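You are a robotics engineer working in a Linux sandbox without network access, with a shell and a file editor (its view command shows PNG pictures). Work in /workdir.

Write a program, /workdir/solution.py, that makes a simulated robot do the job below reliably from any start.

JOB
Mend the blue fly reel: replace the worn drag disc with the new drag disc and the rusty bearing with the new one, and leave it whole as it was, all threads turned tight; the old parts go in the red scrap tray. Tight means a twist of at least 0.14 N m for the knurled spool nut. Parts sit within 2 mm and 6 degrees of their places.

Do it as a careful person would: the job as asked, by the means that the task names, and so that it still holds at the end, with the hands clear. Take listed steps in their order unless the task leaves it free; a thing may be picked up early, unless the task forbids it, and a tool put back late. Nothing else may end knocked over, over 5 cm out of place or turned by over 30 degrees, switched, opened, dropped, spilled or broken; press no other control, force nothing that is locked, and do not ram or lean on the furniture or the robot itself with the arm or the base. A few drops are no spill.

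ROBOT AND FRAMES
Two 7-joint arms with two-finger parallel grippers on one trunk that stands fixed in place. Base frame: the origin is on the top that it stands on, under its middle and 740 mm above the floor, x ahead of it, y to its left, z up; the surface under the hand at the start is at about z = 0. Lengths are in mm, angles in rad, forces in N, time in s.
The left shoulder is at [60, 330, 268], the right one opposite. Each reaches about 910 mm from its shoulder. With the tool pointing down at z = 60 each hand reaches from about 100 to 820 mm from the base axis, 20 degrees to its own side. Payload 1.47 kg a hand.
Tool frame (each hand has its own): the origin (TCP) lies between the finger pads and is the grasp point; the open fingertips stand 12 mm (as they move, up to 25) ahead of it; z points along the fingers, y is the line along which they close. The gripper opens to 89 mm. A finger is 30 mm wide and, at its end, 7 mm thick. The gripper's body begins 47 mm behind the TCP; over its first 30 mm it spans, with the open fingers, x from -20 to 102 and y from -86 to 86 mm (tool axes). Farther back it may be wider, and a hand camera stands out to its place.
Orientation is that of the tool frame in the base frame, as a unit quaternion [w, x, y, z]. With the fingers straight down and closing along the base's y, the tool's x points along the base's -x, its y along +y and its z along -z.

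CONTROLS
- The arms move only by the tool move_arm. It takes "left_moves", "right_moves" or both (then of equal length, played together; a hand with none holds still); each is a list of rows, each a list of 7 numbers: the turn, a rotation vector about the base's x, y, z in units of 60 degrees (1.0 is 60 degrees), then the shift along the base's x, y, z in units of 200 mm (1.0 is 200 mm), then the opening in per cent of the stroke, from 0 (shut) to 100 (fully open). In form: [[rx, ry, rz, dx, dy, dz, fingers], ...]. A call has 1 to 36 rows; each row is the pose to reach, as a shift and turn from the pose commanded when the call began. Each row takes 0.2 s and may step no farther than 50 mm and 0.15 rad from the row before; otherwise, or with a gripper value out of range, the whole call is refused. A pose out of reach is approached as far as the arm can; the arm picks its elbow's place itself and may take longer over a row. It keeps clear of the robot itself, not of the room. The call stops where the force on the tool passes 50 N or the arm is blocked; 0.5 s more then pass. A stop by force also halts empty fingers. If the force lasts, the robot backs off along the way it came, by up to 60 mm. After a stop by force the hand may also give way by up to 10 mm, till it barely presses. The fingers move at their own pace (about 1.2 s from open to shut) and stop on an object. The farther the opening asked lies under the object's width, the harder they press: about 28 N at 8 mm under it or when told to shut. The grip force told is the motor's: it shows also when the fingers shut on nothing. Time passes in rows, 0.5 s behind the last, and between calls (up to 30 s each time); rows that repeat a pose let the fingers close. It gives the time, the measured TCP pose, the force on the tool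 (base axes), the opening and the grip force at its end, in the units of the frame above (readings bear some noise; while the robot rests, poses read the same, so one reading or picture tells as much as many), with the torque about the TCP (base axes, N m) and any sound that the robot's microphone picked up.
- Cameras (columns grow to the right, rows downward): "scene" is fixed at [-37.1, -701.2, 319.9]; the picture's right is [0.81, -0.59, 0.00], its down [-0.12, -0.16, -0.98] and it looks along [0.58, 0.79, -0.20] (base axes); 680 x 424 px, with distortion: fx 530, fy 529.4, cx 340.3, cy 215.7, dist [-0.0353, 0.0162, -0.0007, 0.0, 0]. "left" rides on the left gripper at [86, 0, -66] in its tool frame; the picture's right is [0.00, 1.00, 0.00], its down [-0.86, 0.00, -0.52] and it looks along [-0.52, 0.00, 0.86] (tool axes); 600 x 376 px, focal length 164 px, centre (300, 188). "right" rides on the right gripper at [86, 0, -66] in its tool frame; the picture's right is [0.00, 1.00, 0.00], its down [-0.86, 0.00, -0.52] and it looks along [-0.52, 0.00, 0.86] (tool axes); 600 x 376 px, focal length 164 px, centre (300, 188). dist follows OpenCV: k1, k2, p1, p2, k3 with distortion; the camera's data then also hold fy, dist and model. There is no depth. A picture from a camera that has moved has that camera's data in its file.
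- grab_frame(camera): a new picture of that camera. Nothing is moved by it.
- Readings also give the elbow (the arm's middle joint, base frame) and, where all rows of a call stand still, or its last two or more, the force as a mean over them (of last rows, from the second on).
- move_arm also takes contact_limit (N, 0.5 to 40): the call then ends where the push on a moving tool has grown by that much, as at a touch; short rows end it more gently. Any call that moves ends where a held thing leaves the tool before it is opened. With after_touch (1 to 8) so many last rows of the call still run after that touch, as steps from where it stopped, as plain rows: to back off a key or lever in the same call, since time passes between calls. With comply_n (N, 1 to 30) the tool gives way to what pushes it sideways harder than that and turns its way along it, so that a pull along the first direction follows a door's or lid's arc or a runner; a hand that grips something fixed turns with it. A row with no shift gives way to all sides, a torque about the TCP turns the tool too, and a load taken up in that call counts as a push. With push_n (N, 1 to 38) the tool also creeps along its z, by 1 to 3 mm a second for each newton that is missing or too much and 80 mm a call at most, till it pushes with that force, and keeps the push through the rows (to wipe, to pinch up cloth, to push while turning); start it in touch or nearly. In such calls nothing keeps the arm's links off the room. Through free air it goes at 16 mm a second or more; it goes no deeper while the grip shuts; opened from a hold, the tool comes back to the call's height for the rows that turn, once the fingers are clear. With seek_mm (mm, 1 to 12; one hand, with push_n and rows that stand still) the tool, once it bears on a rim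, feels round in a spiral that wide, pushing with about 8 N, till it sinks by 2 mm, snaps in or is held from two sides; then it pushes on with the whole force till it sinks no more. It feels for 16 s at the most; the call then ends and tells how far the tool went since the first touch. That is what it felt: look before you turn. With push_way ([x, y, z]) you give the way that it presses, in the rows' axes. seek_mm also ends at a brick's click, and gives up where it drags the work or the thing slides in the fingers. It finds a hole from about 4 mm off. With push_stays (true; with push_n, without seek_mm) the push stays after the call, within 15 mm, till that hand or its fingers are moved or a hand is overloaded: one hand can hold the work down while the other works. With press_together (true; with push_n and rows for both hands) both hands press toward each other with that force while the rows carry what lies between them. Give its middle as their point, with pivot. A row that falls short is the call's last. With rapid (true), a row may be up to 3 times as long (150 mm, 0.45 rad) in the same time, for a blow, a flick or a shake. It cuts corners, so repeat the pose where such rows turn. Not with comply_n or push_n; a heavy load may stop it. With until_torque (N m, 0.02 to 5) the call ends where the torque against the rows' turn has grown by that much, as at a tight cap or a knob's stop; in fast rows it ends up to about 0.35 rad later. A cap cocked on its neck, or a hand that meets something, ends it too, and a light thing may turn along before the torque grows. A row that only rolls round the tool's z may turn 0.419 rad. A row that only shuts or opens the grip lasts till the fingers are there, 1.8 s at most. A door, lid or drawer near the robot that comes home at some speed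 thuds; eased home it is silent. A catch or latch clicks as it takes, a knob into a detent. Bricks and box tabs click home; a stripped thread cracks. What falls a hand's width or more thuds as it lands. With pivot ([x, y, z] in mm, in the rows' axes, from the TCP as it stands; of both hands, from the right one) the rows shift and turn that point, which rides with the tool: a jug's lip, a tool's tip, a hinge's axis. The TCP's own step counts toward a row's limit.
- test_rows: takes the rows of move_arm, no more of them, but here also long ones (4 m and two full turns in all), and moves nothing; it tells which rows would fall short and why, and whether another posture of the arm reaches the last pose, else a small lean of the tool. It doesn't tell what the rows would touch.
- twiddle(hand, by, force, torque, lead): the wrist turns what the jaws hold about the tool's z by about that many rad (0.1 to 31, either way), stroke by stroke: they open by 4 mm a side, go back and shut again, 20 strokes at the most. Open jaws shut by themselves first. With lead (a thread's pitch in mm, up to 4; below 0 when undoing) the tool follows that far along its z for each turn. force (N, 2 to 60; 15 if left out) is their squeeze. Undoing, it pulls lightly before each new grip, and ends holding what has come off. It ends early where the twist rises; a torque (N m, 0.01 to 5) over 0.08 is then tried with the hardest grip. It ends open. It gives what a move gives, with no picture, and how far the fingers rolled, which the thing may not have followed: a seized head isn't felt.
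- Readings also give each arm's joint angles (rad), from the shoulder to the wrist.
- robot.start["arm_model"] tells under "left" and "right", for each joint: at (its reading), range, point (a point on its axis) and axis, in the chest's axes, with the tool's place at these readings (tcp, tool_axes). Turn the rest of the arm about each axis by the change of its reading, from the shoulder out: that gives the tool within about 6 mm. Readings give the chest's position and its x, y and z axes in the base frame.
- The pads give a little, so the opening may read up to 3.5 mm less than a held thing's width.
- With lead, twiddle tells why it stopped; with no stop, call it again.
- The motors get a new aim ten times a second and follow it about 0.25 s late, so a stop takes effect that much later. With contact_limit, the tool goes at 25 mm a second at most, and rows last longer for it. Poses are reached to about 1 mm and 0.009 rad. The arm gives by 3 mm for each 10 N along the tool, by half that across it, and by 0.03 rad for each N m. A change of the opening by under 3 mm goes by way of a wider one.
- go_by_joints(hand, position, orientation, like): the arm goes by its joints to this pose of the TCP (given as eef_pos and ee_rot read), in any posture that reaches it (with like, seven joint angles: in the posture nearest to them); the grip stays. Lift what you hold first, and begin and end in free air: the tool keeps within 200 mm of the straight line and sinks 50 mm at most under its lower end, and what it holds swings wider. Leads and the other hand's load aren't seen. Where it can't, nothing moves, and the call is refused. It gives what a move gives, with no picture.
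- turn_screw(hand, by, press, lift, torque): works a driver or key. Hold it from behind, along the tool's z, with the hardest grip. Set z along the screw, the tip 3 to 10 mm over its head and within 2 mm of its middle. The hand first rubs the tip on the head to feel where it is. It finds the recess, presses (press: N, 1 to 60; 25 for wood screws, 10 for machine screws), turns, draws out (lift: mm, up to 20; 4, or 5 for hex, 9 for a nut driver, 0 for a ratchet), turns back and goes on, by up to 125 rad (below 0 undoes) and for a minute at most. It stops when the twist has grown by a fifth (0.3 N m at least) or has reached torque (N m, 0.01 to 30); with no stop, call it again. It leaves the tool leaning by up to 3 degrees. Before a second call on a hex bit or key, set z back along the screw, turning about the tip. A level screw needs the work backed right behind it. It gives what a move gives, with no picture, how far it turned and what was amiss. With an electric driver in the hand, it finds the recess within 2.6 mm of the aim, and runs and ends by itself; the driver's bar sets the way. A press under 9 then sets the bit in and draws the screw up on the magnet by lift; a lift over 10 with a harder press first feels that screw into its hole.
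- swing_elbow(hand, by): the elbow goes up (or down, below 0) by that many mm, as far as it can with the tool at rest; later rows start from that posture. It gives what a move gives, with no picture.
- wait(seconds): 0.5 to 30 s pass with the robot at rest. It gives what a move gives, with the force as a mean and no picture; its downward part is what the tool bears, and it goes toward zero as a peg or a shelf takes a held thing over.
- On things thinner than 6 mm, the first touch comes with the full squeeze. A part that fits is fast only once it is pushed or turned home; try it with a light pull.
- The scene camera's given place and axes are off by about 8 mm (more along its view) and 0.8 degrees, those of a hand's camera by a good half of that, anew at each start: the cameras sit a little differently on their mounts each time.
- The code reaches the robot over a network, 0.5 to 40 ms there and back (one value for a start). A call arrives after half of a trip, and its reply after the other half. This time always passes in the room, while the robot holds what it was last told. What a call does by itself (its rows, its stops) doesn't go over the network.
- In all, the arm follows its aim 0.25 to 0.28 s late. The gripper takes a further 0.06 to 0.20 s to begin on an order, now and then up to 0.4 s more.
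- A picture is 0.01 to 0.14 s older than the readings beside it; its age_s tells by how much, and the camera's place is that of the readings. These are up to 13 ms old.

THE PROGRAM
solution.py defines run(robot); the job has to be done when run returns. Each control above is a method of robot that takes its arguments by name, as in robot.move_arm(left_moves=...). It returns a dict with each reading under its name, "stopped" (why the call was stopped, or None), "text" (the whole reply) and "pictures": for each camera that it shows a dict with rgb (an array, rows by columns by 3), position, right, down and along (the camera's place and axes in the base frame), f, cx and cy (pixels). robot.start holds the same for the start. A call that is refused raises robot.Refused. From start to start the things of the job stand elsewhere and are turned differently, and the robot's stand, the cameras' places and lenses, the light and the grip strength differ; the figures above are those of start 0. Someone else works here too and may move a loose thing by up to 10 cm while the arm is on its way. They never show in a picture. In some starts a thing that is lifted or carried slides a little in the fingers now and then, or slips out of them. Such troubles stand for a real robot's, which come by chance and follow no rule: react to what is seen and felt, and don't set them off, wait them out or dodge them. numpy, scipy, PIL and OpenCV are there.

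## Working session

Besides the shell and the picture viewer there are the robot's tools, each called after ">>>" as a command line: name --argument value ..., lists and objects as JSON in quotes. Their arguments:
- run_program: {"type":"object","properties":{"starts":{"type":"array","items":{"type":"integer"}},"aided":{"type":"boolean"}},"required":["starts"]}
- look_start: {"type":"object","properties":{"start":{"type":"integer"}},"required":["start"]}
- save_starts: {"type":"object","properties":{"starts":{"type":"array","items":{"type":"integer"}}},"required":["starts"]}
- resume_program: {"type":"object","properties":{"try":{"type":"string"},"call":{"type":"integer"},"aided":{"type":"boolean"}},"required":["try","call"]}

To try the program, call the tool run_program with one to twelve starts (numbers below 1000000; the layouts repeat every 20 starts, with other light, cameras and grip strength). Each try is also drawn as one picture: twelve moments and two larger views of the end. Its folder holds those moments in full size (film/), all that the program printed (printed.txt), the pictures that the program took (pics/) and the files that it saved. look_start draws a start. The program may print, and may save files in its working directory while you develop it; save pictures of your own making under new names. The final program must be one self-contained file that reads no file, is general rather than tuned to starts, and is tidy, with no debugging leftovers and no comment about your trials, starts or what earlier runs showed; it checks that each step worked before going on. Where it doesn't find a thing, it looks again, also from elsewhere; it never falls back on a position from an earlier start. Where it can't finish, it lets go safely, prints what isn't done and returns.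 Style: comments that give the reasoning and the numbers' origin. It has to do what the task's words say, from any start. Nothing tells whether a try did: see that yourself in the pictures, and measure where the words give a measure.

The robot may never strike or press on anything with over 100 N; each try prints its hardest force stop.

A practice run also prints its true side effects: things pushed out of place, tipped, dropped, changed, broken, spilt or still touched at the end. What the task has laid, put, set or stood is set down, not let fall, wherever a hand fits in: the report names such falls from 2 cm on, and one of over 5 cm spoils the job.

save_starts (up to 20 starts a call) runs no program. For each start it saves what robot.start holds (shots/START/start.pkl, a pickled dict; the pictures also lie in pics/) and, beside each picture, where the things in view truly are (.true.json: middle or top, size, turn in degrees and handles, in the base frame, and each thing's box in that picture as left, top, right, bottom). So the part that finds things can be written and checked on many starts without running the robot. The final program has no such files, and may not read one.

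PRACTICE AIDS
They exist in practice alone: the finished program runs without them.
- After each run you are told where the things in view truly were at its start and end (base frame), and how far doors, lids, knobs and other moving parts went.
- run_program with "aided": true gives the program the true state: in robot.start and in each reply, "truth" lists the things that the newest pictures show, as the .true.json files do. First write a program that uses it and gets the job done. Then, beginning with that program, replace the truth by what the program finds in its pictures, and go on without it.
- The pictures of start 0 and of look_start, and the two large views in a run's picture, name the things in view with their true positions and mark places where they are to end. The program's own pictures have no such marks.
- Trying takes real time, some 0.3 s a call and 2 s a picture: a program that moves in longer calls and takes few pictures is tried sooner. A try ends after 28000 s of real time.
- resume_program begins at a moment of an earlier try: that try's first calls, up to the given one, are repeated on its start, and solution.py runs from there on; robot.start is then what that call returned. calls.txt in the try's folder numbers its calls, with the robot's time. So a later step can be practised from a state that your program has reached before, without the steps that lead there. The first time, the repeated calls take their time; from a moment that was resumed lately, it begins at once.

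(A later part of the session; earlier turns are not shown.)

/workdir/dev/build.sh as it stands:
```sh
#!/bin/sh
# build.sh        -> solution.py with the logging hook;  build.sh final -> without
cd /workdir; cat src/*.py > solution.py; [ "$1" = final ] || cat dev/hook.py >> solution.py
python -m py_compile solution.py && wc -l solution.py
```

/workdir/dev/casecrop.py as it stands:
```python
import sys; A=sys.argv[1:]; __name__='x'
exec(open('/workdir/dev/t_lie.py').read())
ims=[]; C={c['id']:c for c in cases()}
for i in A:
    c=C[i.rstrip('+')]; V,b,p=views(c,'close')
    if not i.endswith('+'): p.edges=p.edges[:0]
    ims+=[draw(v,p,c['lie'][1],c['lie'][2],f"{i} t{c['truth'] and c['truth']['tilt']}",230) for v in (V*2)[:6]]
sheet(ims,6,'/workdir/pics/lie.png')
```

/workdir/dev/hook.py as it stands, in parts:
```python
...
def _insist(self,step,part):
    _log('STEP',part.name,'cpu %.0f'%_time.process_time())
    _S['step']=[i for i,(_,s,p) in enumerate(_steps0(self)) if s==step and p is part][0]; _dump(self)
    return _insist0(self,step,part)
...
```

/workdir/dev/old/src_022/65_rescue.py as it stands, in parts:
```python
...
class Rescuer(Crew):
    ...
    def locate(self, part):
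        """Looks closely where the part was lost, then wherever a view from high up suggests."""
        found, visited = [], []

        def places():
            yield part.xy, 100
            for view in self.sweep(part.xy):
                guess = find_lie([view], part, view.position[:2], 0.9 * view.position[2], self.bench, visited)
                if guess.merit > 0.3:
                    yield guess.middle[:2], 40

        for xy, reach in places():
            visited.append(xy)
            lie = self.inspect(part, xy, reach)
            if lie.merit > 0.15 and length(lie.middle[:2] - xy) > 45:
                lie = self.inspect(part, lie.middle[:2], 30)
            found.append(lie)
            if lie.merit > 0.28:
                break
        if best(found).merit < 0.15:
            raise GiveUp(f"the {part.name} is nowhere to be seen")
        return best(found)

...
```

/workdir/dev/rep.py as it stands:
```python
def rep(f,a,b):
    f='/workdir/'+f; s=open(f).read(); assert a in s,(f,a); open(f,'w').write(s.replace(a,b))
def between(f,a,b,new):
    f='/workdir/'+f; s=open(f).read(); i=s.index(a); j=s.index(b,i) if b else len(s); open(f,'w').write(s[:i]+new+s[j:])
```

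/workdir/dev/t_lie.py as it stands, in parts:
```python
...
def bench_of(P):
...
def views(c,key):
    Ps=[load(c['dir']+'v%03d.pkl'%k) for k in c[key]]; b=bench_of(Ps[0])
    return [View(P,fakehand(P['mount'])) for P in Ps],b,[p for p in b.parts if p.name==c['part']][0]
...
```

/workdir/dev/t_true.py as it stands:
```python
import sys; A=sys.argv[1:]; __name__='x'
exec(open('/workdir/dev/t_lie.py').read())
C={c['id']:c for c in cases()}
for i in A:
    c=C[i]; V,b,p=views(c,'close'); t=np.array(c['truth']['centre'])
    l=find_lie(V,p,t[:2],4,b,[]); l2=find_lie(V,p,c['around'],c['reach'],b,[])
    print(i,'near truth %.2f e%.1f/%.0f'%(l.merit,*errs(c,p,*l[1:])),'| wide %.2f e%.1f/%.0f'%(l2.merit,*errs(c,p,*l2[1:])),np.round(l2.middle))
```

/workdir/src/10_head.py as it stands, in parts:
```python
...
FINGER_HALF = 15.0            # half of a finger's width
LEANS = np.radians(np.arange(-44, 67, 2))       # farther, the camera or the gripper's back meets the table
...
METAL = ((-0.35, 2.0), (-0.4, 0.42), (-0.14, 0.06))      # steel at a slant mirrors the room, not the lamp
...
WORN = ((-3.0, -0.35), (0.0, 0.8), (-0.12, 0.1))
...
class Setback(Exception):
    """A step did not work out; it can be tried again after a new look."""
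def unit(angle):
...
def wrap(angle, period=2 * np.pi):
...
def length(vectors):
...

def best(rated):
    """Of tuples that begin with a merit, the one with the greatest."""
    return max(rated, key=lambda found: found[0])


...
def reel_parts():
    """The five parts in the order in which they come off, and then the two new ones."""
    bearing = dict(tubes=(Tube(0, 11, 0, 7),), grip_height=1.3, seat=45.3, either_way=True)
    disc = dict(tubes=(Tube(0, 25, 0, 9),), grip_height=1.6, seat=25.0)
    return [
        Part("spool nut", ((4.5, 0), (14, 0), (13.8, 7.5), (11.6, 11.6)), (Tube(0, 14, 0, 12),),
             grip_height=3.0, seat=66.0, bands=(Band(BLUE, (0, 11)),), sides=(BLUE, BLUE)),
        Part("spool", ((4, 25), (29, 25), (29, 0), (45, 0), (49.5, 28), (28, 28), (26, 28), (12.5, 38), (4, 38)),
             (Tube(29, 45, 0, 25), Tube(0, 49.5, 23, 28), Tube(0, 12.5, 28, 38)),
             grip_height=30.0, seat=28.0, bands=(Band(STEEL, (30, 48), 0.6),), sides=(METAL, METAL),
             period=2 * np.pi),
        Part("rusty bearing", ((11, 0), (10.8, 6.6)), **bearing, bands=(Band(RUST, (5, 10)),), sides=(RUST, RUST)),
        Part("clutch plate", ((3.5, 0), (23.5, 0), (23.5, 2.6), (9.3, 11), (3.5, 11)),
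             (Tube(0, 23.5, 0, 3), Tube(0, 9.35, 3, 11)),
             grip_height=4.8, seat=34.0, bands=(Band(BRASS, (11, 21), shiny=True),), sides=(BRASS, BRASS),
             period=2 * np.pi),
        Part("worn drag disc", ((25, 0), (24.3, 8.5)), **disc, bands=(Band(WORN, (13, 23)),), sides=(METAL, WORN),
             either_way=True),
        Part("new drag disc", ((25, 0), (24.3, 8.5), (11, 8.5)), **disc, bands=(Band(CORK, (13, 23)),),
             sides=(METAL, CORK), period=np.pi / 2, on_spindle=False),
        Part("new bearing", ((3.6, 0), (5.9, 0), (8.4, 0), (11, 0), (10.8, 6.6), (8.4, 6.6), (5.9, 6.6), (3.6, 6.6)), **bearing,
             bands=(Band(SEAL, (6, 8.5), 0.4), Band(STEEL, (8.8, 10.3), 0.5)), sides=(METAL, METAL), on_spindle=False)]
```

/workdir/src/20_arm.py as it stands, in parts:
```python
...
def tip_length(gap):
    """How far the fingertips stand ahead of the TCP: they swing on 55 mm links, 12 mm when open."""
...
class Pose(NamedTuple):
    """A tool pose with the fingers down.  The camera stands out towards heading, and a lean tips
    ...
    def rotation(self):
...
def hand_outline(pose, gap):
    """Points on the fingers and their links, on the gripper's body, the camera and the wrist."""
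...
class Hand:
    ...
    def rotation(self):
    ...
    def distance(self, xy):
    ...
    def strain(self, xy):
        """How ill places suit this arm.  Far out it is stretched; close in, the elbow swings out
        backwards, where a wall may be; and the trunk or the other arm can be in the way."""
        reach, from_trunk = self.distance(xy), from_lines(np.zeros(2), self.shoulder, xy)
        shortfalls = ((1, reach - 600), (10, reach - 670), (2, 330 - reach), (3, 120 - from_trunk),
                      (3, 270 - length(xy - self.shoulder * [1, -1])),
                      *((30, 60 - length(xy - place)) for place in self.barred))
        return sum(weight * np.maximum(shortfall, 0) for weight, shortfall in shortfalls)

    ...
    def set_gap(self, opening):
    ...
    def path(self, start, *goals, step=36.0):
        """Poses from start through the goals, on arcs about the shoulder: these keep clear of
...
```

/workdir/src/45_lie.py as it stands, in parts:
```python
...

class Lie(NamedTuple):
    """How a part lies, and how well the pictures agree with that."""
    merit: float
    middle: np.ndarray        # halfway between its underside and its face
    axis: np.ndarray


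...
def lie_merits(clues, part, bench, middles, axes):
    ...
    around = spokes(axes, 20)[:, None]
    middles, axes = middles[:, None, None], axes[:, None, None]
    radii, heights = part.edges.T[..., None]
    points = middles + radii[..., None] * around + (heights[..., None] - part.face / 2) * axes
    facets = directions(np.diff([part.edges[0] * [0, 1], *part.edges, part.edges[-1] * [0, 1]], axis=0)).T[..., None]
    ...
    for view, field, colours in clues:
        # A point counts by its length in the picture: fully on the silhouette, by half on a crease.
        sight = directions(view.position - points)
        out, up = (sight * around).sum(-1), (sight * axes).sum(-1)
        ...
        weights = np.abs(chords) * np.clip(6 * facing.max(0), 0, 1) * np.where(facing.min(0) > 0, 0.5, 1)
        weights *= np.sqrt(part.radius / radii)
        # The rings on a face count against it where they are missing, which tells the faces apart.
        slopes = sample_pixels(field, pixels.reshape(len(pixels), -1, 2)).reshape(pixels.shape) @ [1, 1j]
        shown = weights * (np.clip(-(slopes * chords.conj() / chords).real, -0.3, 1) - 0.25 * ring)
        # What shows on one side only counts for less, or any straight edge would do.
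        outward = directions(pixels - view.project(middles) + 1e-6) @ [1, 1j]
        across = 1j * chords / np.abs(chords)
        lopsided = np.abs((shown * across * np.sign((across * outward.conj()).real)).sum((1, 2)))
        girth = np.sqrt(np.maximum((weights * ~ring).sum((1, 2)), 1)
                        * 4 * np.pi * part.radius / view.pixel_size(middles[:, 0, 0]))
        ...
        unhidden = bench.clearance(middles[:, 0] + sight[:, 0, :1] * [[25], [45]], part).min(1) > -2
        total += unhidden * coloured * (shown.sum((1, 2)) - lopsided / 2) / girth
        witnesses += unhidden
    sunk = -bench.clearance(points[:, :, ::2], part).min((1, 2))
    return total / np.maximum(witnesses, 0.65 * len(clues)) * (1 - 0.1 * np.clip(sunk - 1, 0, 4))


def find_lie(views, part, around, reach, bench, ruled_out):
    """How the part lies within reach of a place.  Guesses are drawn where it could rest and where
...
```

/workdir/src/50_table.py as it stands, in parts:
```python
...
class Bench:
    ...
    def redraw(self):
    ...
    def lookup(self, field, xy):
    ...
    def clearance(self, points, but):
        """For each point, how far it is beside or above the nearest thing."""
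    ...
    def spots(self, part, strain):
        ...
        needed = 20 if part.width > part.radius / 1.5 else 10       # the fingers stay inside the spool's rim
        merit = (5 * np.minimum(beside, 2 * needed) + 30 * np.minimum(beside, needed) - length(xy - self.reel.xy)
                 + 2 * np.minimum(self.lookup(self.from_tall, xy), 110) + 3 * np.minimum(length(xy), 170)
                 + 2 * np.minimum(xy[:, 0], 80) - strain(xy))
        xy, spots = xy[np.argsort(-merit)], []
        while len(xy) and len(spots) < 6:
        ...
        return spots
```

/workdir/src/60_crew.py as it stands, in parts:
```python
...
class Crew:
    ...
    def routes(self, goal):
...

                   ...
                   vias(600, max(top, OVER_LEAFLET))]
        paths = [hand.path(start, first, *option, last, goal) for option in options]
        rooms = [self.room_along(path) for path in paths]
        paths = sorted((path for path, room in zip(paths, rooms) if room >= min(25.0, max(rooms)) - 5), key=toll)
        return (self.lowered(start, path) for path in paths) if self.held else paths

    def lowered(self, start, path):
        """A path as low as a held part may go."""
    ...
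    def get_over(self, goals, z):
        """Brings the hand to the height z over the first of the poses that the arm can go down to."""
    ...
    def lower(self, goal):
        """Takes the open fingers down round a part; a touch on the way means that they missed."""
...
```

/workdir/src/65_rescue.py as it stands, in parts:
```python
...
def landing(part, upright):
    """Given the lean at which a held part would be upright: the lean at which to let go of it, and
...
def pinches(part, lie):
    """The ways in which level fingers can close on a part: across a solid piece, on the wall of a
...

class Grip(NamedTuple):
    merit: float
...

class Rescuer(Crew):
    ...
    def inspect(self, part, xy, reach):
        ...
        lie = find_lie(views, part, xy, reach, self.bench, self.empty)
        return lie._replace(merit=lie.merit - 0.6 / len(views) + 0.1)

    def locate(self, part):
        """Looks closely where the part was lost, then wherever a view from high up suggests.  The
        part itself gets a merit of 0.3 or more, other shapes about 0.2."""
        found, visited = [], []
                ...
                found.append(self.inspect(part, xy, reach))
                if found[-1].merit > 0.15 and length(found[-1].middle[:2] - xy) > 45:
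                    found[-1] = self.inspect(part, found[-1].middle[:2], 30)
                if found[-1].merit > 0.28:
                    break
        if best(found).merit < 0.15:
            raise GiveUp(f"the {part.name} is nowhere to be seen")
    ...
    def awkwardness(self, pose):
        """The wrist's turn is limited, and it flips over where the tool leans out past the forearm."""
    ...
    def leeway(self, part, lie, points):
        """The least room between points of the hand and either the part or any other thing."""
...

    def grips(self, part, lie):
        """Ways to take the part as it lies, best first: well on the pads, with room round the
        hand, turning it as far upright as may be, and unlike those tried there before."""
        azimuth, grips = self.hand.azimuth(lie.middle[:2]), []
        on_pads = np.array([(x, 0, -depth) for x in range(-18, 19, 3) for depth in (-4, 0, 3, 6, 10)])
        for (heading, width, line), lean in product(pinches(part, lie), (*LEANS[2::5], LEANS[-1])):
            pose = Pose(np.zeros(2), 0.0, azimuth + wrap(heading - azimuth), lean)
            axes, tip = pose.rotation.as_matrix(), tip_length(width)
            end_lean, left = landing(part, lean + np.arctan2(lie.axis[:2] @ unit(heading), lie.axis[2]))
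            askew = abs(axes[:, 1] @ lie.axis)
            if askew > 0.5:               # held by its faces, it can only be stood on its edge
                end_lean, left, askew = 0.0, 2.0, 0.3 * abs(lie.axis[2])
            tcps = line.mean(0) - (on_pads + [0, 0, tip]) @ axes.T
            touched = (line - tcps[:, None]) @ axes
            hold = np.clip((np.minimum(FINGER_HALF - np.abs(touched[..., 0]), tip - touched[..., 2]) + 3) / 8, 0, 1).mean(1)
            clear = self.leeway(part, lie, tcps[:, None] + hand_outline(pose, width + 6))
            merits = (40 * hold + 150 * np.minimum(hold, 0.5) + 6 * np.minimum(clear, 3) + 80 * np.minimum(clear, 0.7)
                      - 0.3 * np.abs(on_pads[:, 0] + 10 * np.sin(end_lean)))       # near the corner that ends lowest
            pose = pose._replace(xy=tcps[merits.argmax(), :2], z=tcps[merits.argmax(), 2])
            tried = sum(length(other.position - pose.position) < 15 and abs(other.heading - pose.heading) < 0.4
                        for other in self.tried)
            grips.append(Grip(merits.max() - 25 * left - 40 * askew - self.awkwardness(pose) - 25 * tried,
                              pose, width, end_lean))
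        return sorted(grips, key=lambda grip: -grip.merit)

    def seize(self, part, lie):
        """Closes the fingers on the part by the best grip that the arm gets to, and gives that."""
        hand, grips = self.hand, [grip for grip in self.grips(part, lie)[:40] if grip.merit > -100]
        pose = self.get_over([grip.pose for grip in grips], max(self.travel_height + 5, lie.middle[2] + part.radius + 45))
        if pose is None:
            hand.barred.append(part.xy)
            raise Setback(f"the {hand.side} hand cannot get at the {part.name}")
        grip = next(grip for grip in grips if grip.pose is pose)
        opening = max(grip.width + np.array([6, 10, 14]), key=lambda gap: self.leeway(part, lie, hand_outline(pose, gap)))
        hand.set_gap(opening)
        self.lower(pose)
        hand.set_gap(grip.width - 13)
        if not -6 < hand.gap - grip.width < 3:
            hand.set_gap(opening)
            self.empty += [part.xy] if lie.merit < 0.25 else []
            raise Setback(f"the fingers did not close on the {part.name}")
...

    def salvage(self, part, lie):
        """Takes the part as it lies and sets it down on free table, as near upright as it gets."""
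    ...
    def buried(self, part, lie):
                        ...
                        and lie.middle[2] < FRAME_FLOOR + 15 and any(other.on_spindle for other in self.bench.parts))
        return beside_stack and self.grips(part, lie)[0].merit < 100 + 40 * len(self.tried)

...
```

```bash
cd /workdir; python - <<'E'
import sys; sys.path.insert(0,'/workdir/dev')
from rep import *
rep('src/10_head.py','''sides=(METAL, WORN),
             either_way=True),''','''sides=(METAL, WORN)),''')
rep('src/45_lie.py','np.clip(sunk - 1, 0, 4)','np.clip(sunk - 1, 0, 8)')
rep('src/50_table.py','''        merit = (5 * np.minimum(beside, 2 * needed) + 30 * np.minimum(beside, needed) - length(xy - self.reel.xy)
                 + 2 * np.minimum(self.lookup(self.from_tall, xy), 110) + 3 * np.minimum(length(xy), 170)
                 + 2 * np.minimum(xy[:, 0], 80) - strain(xy))
        xy, spots = xy[np.argsort(-merit)], []''','''        from_tall = self.lookup(self.from_tall, xy)
        shortfalls = ((5, 2 * needed - beside), (30, needed - beside), (2, 110 - from_tall), (20, 70 - from_tall),
                      (3, 170 - length(xy)), (2, 80 - xy[:, 0]))
        xy, spots = xy[np.argsort(length(xy - self.reel.xy) + strain(xy) + penalty(shortfalls))], []''')
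rep('src/20_arm.py','return sum(weight * np.maximum(shortfall, 0) for weight, shortfall in shortfalls)','return penalty(shortfalls)')
rep('src/10_head.py','''def best(rated):''','''def penalty(shortfalls):
    """The weighted sum of the amounts by which wishes are missed."""
    return sum(weight * np.maximum(shortfall, 0) for weight, shortfall in shortfalls)


def best(rated):''')
between('src/60_crew.py','        paths = [hand.path(start, first, *option, last, goal)','        rooms = [','''        paths = [hand.path(start, first, *option, last, goal) for option in options]
        if hand.sign * start.xy[1] < -80:         # under the other arm, the way out is low and sideways
            for share in (0.75, 0.5):
                xy = hand.shoulder + min(hand.distance(start.xy), 400) * unit(share * hand.azimuth(start.xy))
                paths.append(hand.path(start, first._replace(xy=xy), last, goal))
''')
between('src/65_rescue.py','    def grips(self','    def salvage','''    def grips(self, part, lie):
        """Ways to take the part as it lies, best first: well on the pads, with room round the
        hand on its way down, turning it as far upright as may be, and unlike those tried before."""
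        def merit_of(leeway):
            return -penalty(((6, 3 - leeway), (80, 0.7 - leeway)))

        azimuth, grips = self.hand.azimuth(lie.middle[:2]), []
        on_pads = np.array([(x, 0, -depth) for x in range(-18, 19, 3) for depth in (-4, 0, 3, 6, 10)])
        way_down = np.outer(np.arange(0, 20, 2.0), [0, 0, 1])[:, None]
        for (heading, width, line), lean in product(pinches(part, lie), (*LEANS[2::5], LEANS[-1])):
            pose = Pose(np.zeros(2), 0.0, azimuth + wrap(heading - azimuth), lean)
            axes, tip, outline = pose.rotation.as_matrix(), tip_length(width), hand_outline(pose, opening_for(width))
            end_lean, left = landing(part, lean + np.arctan2(lie.axis[:2] @ unit(heading), lie.axis[2]))
            askew = abs(axes[:, 1] @ lie.axis)
            if askew > 0.5:               # held by its faces, it can only be stood on its edge
                end_lean, left, askew = 0.0, 2.0, 0.3 * abs(lie.axis[2])
            tcps = line.mean(0) - (on_pads + [0, 0, tip]) @ axes.T
            x, _, z = ((line - tcps[:, None]) @ axes).T
            hold = np.clip((np.minimum(FINGER_HALF - np.abs(x), tip - z) + 3) / 8, 0, 1).mean(0)
            merits = -penalty(((40, 1 - hold), (150, 0.5 - hold)))
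            merits -= 0.3 * np.abs(on_pads[:, 0] + 10 * np.sin(end_lean))       # near the corner that ends lowest
            k = (merits + merit_of(self.leeway(part, lie, tcps[:, None] + outline))).argmax()
            pose = pose._replace(xy=tcps[k, :2], z=tcps[k, 2])
            tried = sum(length(other.position - pose.position) < 15 and abs(other.heading - pose.heading) < 0.4
                        for other in self.tried)
            merit = merits[k] + merit_of(self.leeway(part, lie, tcps[k] + outline + way_down).min())
            grips.append(Grip(merit - 25 * (left + tried) - 40 * askew - self.awkwardness(pose), pose, width, end_lean))
        return sorted(grips, key=lambda grip: -grip.merit)

    def seize(self, part, lie):
        """Closes the fingers on the part by the best grip that the arm gets to, and gives that.
        Under a merit of -300 they would be 3 mm inside something."""
        hand, grips = self.hand, [grip for grip in self.grips(part, lie)[:40] if grip.merit > -300]
        pose = self.get_over([grip.pose for grip in grips], max(self.travel_height + 5, lie.middle[2] + part.radius + 45))
        if pose is None:
            hand.barred.append(part.xy)
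            raise Setback(f"the {hand.side} hand cannot get at the {part.name}")
        grip = next(grip for grip in grips if grip.pose is pose)
        hand.set_gap(opening_for(grip.width))
        self.lower(pose)
        hand.set_gap(grip.width - 13)
        if not -6 < hand.gap - grip.width < 3 or hand.gap < 0.8:
            hand.set_gap(opening_for(grip.width))
            self.empty += [part.xy] if lie.merit < SURE_LIE else []
            raise Setback(f"the fingers did not close on the {part.name}")
        return grip

''')
rep('src/65_rescue.py','class Grip(','''def opening_for(width):
    """Narrow, as there may be little room; but a thin piece may stand askew between the fingers."""
    return max(width + 6, 18.0)


class Grip(''')
rep('src/65_rescue.py','[0].merit < 100 + 40 * len(self.tried)','[0].merit < -90 + 40 * len(self.tried)')
rep('src/65_rescue.py','if found[-1].merit > 0.28:','if found[-1].merit > SURE_LIE:')
rep('src/65_rescue.py','''then wherever a view from high up suggests.  The
        part itself gets a merit of 0.3 or more, other shapes about 0.2."""''','''then wherever a view from high up suggests."""''')
rep('src/45_lie.py','class Lie(','''SURE_LIE = 0.27               # the part itself gets a merit of 0.3 or more, other shapes about 0.2


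class Lie(''')
rep('dev/hook.py',"if s==step and p is part][0]","if s==step and p is part][:1]; _S['step']=(_S['step'] or [0])[0]")
E
dev/build.sh; export OMP_NUM_THREADS=1; (python dev/t_true.py 24.115-4 24.115-5 24.115-17 24.115-19 24.115-50 24.115-62 24.114-1 24.114-12 & python dev/t_true.py 22.88-2 22.88-3 22.88-7 22.88-10 22.72-6 24.113-0 24.116-0 22.84-15; wait); OMP_NUM_THREADS=1 python dev/t_modes.py 24.111-18
```

```text
1837 solution.py
22.88-2 near truth 0.29 e1.6/6 | wide 0.19 e278.3/66 [ 191. -126.   24.]
22.88-3 near truth 0.34 e1.1/5 | wide 0.19 e283.3/72 [ 202. -121.   27.]
22.88-7 near truth 0.08 e6.8/16 | wide 0.50 e499.1/75 [418.  45.  10.]
22.88-10 near truth 0.31 e10.1/34 | wide 0.55 e415.8/53 [429. -58.  11.]
24.115-4 near truth 0.27 e2.0/4 | wide 0.27 e2.2/4 [276. -46.  23.]
24.115-5 near truth 0.18 e1.5/3 | wide 0.24 e80.0/17 [ 252. -123.   27.]
24.115-17 near truth 0.15 e5.9/1 | wide 0.56 e242.6/37 [511. -97.  11.]
24.115-19 near truth 0.07 e28.0/65 | wide 0.49 e342.4/10 [ 509. -295.   10.]
24.115-50 near truth 0.11 e15.5/1 | wide 0.50 e343.2/10 [ 509. -296.   11.]
24.115-62 near truth 0.30 e0.3/3 | wide 0.25 e68.6/12 [213. -77.  19.]
24.114-1 near truth 0.28 e1.0/1 | wide 0.28 e0.9/1 [256. -26.  47.]
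24.114-12 near truth 0.00 e23.2/35 | wide 0.29 e766.5/45 [428. 719.  21.]
24.111-18 worn drag disc 137 other 0.13 z45.3 t130 | from truth 0.09 z45.1 t150Traceback (most recent call last):
  File "/workdir/dev/t_true.py", line 5, in <module>
    c=C[i]; V,b,p=views(c,'close'); t=np.array(c['truth']['centre'])
      ~^^^
KeyError: '22.72-6'
```

```bash
cd /workdir; python - <<'E'
import sys; sys.path.insert(0,'/workdir/dev')
from rep import *
between('src/45_lie.py','    sunk = -bench','def find_lie','''    sunk = np.clip(-1 - bench.clearance(points[:, :, ::2], part), 0, 2).mean((1, 2))      # into other things
    return total / np.maximum(witnesses, 0.65 * len(clues)) * np.maximum(1 - sunk, 0.25)


''')
rep('dev/t_lie.py',"b=bench_of(Ps[0])","b=bench_of(Ps[0]); b.bare=np.unpackbits(c['bare'])[:b.bare.size].reshape(b.bare.shape)>0; b.redraw()")
E
dev/build.sh; export OMP_NUM_THREADS=1; L="24.115-4 24.115-5 24.115-17 24.115-19 24.115-62 24.115-36 22.88-2 22.88-3 22.88-7 24.113-0"; (python dev/t_true.py $L 24.114-1 24.116-0 22.85-0 22.84-15 >/tmp/a & X="METAL=((-0.35,2.0),(-0.4,0.6),(-0.14,0.06))" python dev/t_true.py $L > /tmp/b; wait); cut -c1-62 /tmp/a; echo; cut -c1-62 /tmp/b
```

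```text
1837 solution.py
24.115-4 near truth 0.27 e2.1/4 | wide 0.26 e1.0/4 [275. -46. 
24.115-5 near truth 0.18 e2.1/4 | wide 0.23 e78.7/2 [ 241. -11
24.115-17 near truth 0.15 e9.6/0 | wide 0.48 e258.7/25 [ 501. 
24.115-19 near truth 0.07 e22.5/67 | wide 0.33 e332.6/19 [ 503
24.115-62 near truth 0.30 e0.4/3 | wide 0.26 e68.1/13 [213. -7
24.115-36 near truth 0.12 e4.4/13 | wide 0.23 e80.6/18 [ 252. 
22.88-2 near truth 0.29 e1.1/5 | wide 0.22 e281.4/69 [ 192. -1
22.88-3 near truth 0.34 e1.7/5 | wide 0.19 e282.5/72 [ 202. -1
22.88-7 near truth 0.07 e7.5/16 | wide 0.35 e482.0/62 [407.  3
24.113-0 near truth 0.33 e0.4/0 | wide 0.33 e0.4/1 [ 231. -126
24.114-1 near truth 0.28 e0.9/1 | wide 0.28 e0.9/1 [256. -26. 
24.116-0 near truth 0.31 e1.1/1 | wide 0.31 e0.6/1 [313. -16. 
22.85-0 near truth 0.57 e0.9/1 | wide 0.57 e1.0/1 [298.  -1.  
22.84-15 near truth 0.23 e0.9/1 | wide 0.23 e1.8/1 [318.  52. 

24.115-4 near truth 0.27 e0.8/4 | wide 0.26 e0.7/5 [275. -46. 
24.115-5 near truth 0.19 e0.4/3 | wide 0.25 e78.4/2 [ 241. -11
24.115-17 near truth 0.16 e7.3/0 | wide 0.48 e257.7/26 [ 500. 
24.115-19 near truth 0.06 e20.3/67 | wide 0.34 e333.0/19 [ 503
24.115-62 near truth 0.31 e0.3/3 | wide 0.24 e65.8/13 [214. -7
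24.115-36 near truth 0.13 e5.3/13 | wide 0.24 e72.1/4 [ 241. -
22.88-2 near truth 0.29 e1.1/5 | wide 0.24 e264.5/82 [ 269. -1
22.88-3 near truth 0.34 e1.7/5 | wide 0.19 e282.3/88 [ 198. -1
22.88-7 near truth 0.08 e8.8/16 | wide 0.36 e480.3/66 [405.  2
24.113-0 near truth 0.34 e0.3/1 | wide 0.33 e0.3/0 [ 231. -126
```

```bash
cd /workdir; sed -i 's/,230) for v/,190) for v/' dev/casecrop.py; python dev/casecrop.py 24.115-5+ 24.115-62+ 22.88-2+ 24.115-17+
```

```text
(no output)
```

View /workdir/pics/lie.png

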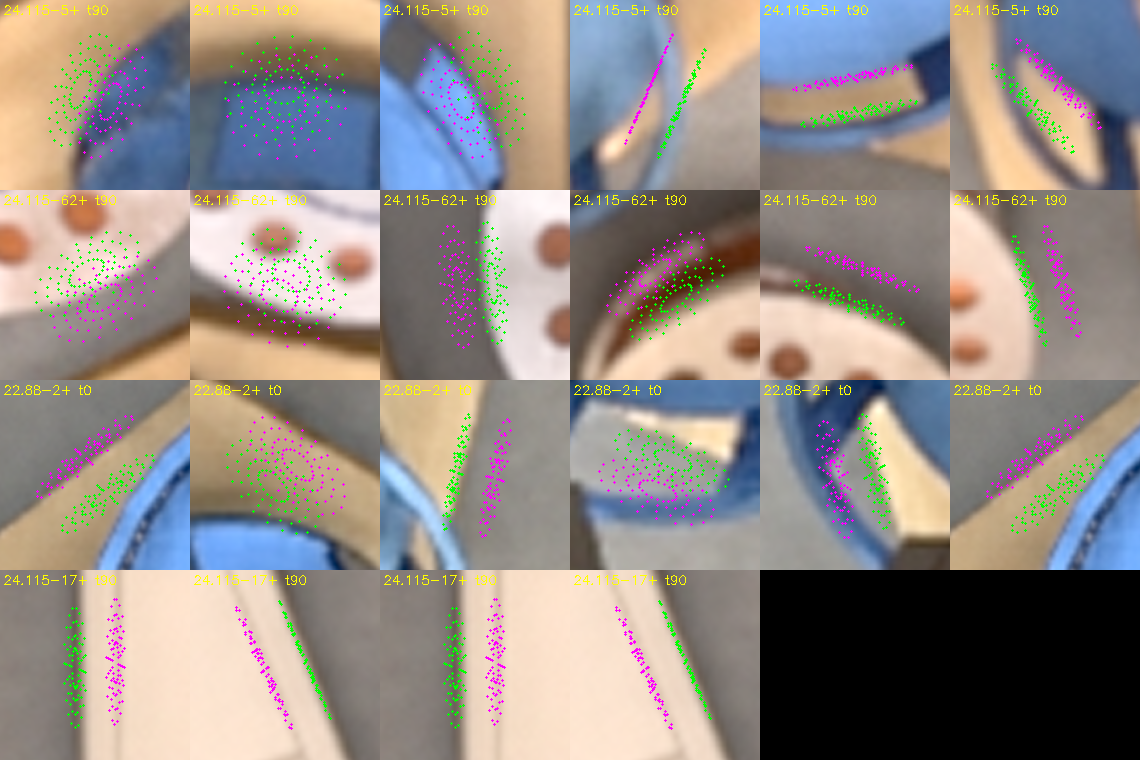

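```bash
cd /workdir; python - <<'E'
import sys; sys.path.insert(0,'/workdir/dev')
from rep import *
rep('src/45_lie.py','        weights *= np.sqrt(part.radius / radii)\n','        weights *= np.sqrt(part.radius / radii) * np.where(ring, np.minimum(1.4 * np.abs(up), 1) ** 2, 1)\n')
rep('src/45_lie.py','fully on the silhouette, by half on a crease.','fully on the silhouette, by half on a crease.\n        # The rings on a face run together at a flat angle, so there they count for little.')
rep('src/45_lie.py','# The rings on a face count against it where they are missing, which tells the faces apart.','# A ring that is missing counts against the guess, which tells the two faces apart.')
E
dev/build.sh; export OMP_NUM_THREADS=1; (python dev/t_true.py 24.115-4 24.115-5 24.115-17 24.115-19 24.115-62 24.115-36 22.88-2 >/tmp/a &  python dev/t_true.py  22.88-3 22.88-7 24.113-0 24.114-1 24.116-0 22.85-0 22.84-15 > /tmp/b; wait); cut -c1-72 /tmp/a /tmp/b
```

```text
1838 solution.py
24.115-4 near truth 0.27 e1.8/0 | wide 0.27 e1.2/0 [275. -46.  24.]
24.115-5 near truth 0.17 e2.6/2 | wide 0.23 e82.4/5 [ 252. -125.   32.]
24.115-17 near truth 0.13 e6.6/0 | wide 0.40 e244.6/34 [ 498. -144.   13
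24.115-19 near truth 0.14 e17.3/6 | wide 0.30 e331.5/19 [ 503. -286.   1
24.115-62 near truth 0.28 e0.6/2 | wide 0.20 e63.6/8 [213. -62.  18.]
24.115-36 near truth 0.13 e0.4/4 | wide 0.22 e82.2/3 [ 252. -125.   32.]
22.88-2 near truth 0.28 e1.2/6 | wide 0.21 e280.9/76 [ 192. -123.   19.]
22.88-3 near truth 0.34 e1.1/6 | wide 0.17 e280.0/88 [ 202. -124.   33.]
22.88-7 near truth 0.11 e6.4/6 | wide 0.33 e486.6/66 [410.  34.  24.]
24.113-0 near truth 0.32 e0.4/1 | wide 0.33 e0.4/1 [ 231. -126.   35.]
24.114-1 near truth 0.29 e0.9/0 | wide 0.29 e1.0/0 [256. -26.  47.]
24.116-0 near truth 0.31 e0.9/1 | wide 0.31 e1.0/1 [313. -16.  70.]
22.85-0 near truth 0.57 e0.8/2 | wide 0.57 e0.8/2 [298.  -1.  35.]
22.84-15 near truth 0.22 e0.8/1 | wide 0.22 e1.4/1 [318.  52.  25.]
```

```bash
cd /workdir; python - <<'E'
import sys; sys.path.insert(0,'/workdir/dev')
from rep import *
rep('src/45_lie.py','''        lopsided = np.abs((shown * across * np.sign((across * outward.conj()).real)).sum((1, 2)))
''','''        across *= np.sign((across * outward.conj()).real)
        lopsided = sum(share * np.abs((shown * across ** k).sum((1, 2))) for k, share in ((1, 0.4), (2, 0.4)))
''')
rep('src/45_lie.py','- lopsided / 2)','- lopsided)')
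rep('src/45_lie.py','# What shows on one side only counts for less, or any straight edge would do.','# What shows on one side or in one direction only counts for less, or straight edges would do.')
E
dev/build.sh; export OMP_NUM_THREADS=1; (python dev/t_true.py 24.115-4 24.115-5 24.115-17 24.115-19 24.115-62 24.115-36 22.88-2 22.72-2 22.75-2 >/tmp/a &  python dev/t_true.py  22.88-3 22.88-7 24.113-0 24.114-1 24.116-0 22.85-0 22.84-15 22.74-6 22.81-14 > /tmp/b; wait); cut -c1-72 /tmp/a /tmp/b
```

```text
1839 solution.py
24.115-4 near truth 0.18 e1.9/1 | wide 0.18 e1.7/0 [275. -46.  24.]
24.115-5 near truth 0.10 e2.1/1 | wide 0.14 e81.9/4 [ 252. -125.   32.]
24.115-17 near truth 0.15 e13.7/2 | wide 0.25 e260.9/25 [ 501. -174.   1
24.115-19 near truth 0.06 e15.3/6 | wide 0.19 e334.0/21 [ 504. -289.   1
24.115-62 near truth 0.20 e0.4/3 | wide 0.12 e63.8/8 [211. -56.  18.]
24.115-36 near truth 0.07 e5.9/5 | wide 0.13 e80.7/1 [ 252. -123.   32.]
22.88-2 near truth 0.21 e1.5/6 | wide 0.13 e282.5/71 [ 192. -122.   27.]
22.72-2 near truth 0.38 e1.3/0 | wide 0.38 e1.4/0 [233. -17.  32.]
22.75-2 near truth 0.26 e1.8/0 | wide 0.26 e1.3/0 [287. -78.  49.]
22.88-3 near truth 0.26 e1.0/6 | wide 0.10 e279.9/88 [ 202. -124.   32.]
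22.88-7 near truth 0.06 e10.7/7 | wide 0.19 e479.0/61 [408.  27.  26.]
24.113-0 near truth 0.27 e0.3/1 | wide 0.27 e0.2/1 [ 231. -126.   35.]
24.114-1 near truth 0.23 e0.9/0 | wide 0.23 e0.8/1 [256. -26.  47.]
24.116-0 near truth 0.26 e3.5/36 | wide 0.26 e3.2/37 [311. -14.  69.]
22.85-0 near truth 0.55 e0.9/2 | wide 0.55 e0.9/1 [298.  -1.  35.]
22.84-15 near truth 0.19 e1.0/2 | wide 0.19 e1.0/1 [318.  52.  25.]
22.74-6 near truth 0.30 e1.3/3 | wide 0.30 e1.3/2 [269.  29.  28.]
22.81-14 near truth 0.26 e2.1/79 | wide 0.26 e2.2/79 [ 296. -121.   12.]
```

```bash
cd /workdir; python - <<'E'
import sys; sys.path.insert(0,'/workdir/dev')
from rep import *
rep('src/45_lie.py','''        lopsided = sum(share * np.abs((shown * across ** k).sum((1, 2))) for k, share in ((1, 0.4), (2, 0.4)))
''','''        lopsided, parallel = (np.abs((shown * across ** k).sum((1, 2))) for k in (1, 2))
        evidence = shown.sum((1, 2)) - 0.5 * lopsided - 0.4 * parallel * (part.sides[1] is METAL)
''')
rep('src/45_lie.py','(shown.sum((1, 2)) - lopsided) / girth','evidence / girth')
rep('src/45_lie.py','# What shows on one side or in one direction only counts for less, or straight edges would do.','# What shows on one side only counts for less, or any straight edge would do; so does what\n        # runs in one direction only, if there is no colour to know the part by.')
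rep('src/45_lie.py','SURE_LIE = 0.27               # the part itself gets a merit of 0.3 or more, other shapes about 0.2','SURE_LIE = 0.18               # the part itself gets a merit of 0.2 to 1, other shapes under 0.15')
rep('src/65_rescue.py','lie.merit - 0.6 / len(views) + 0.1','lie.merit - 0.6 / len(views) ** 2')
rep('src/65_rescue.py','if found[-1].merit > 0.15 and','if found[-1].merit > SURE_LIE / 2 and')
rep('src/65_rescue.py','if best(found).merit < 0.15:','if best(found).merit < SURE_LIE / 2:')
E
dev/build.sh; (OMP_NUM_THREADS=1 nohup python dev/t_lie.py 100 > /tmp/t_lie.out 2>&1 &); sleep 8;  (echo '_FIRST=[0,0,1,2,2,3,4,5,6,7,7,8]; _PER=1; _RANGE=(5,75)'; cat dev/inject.py) >> solution.py
```

```text
1841 solution.py
```

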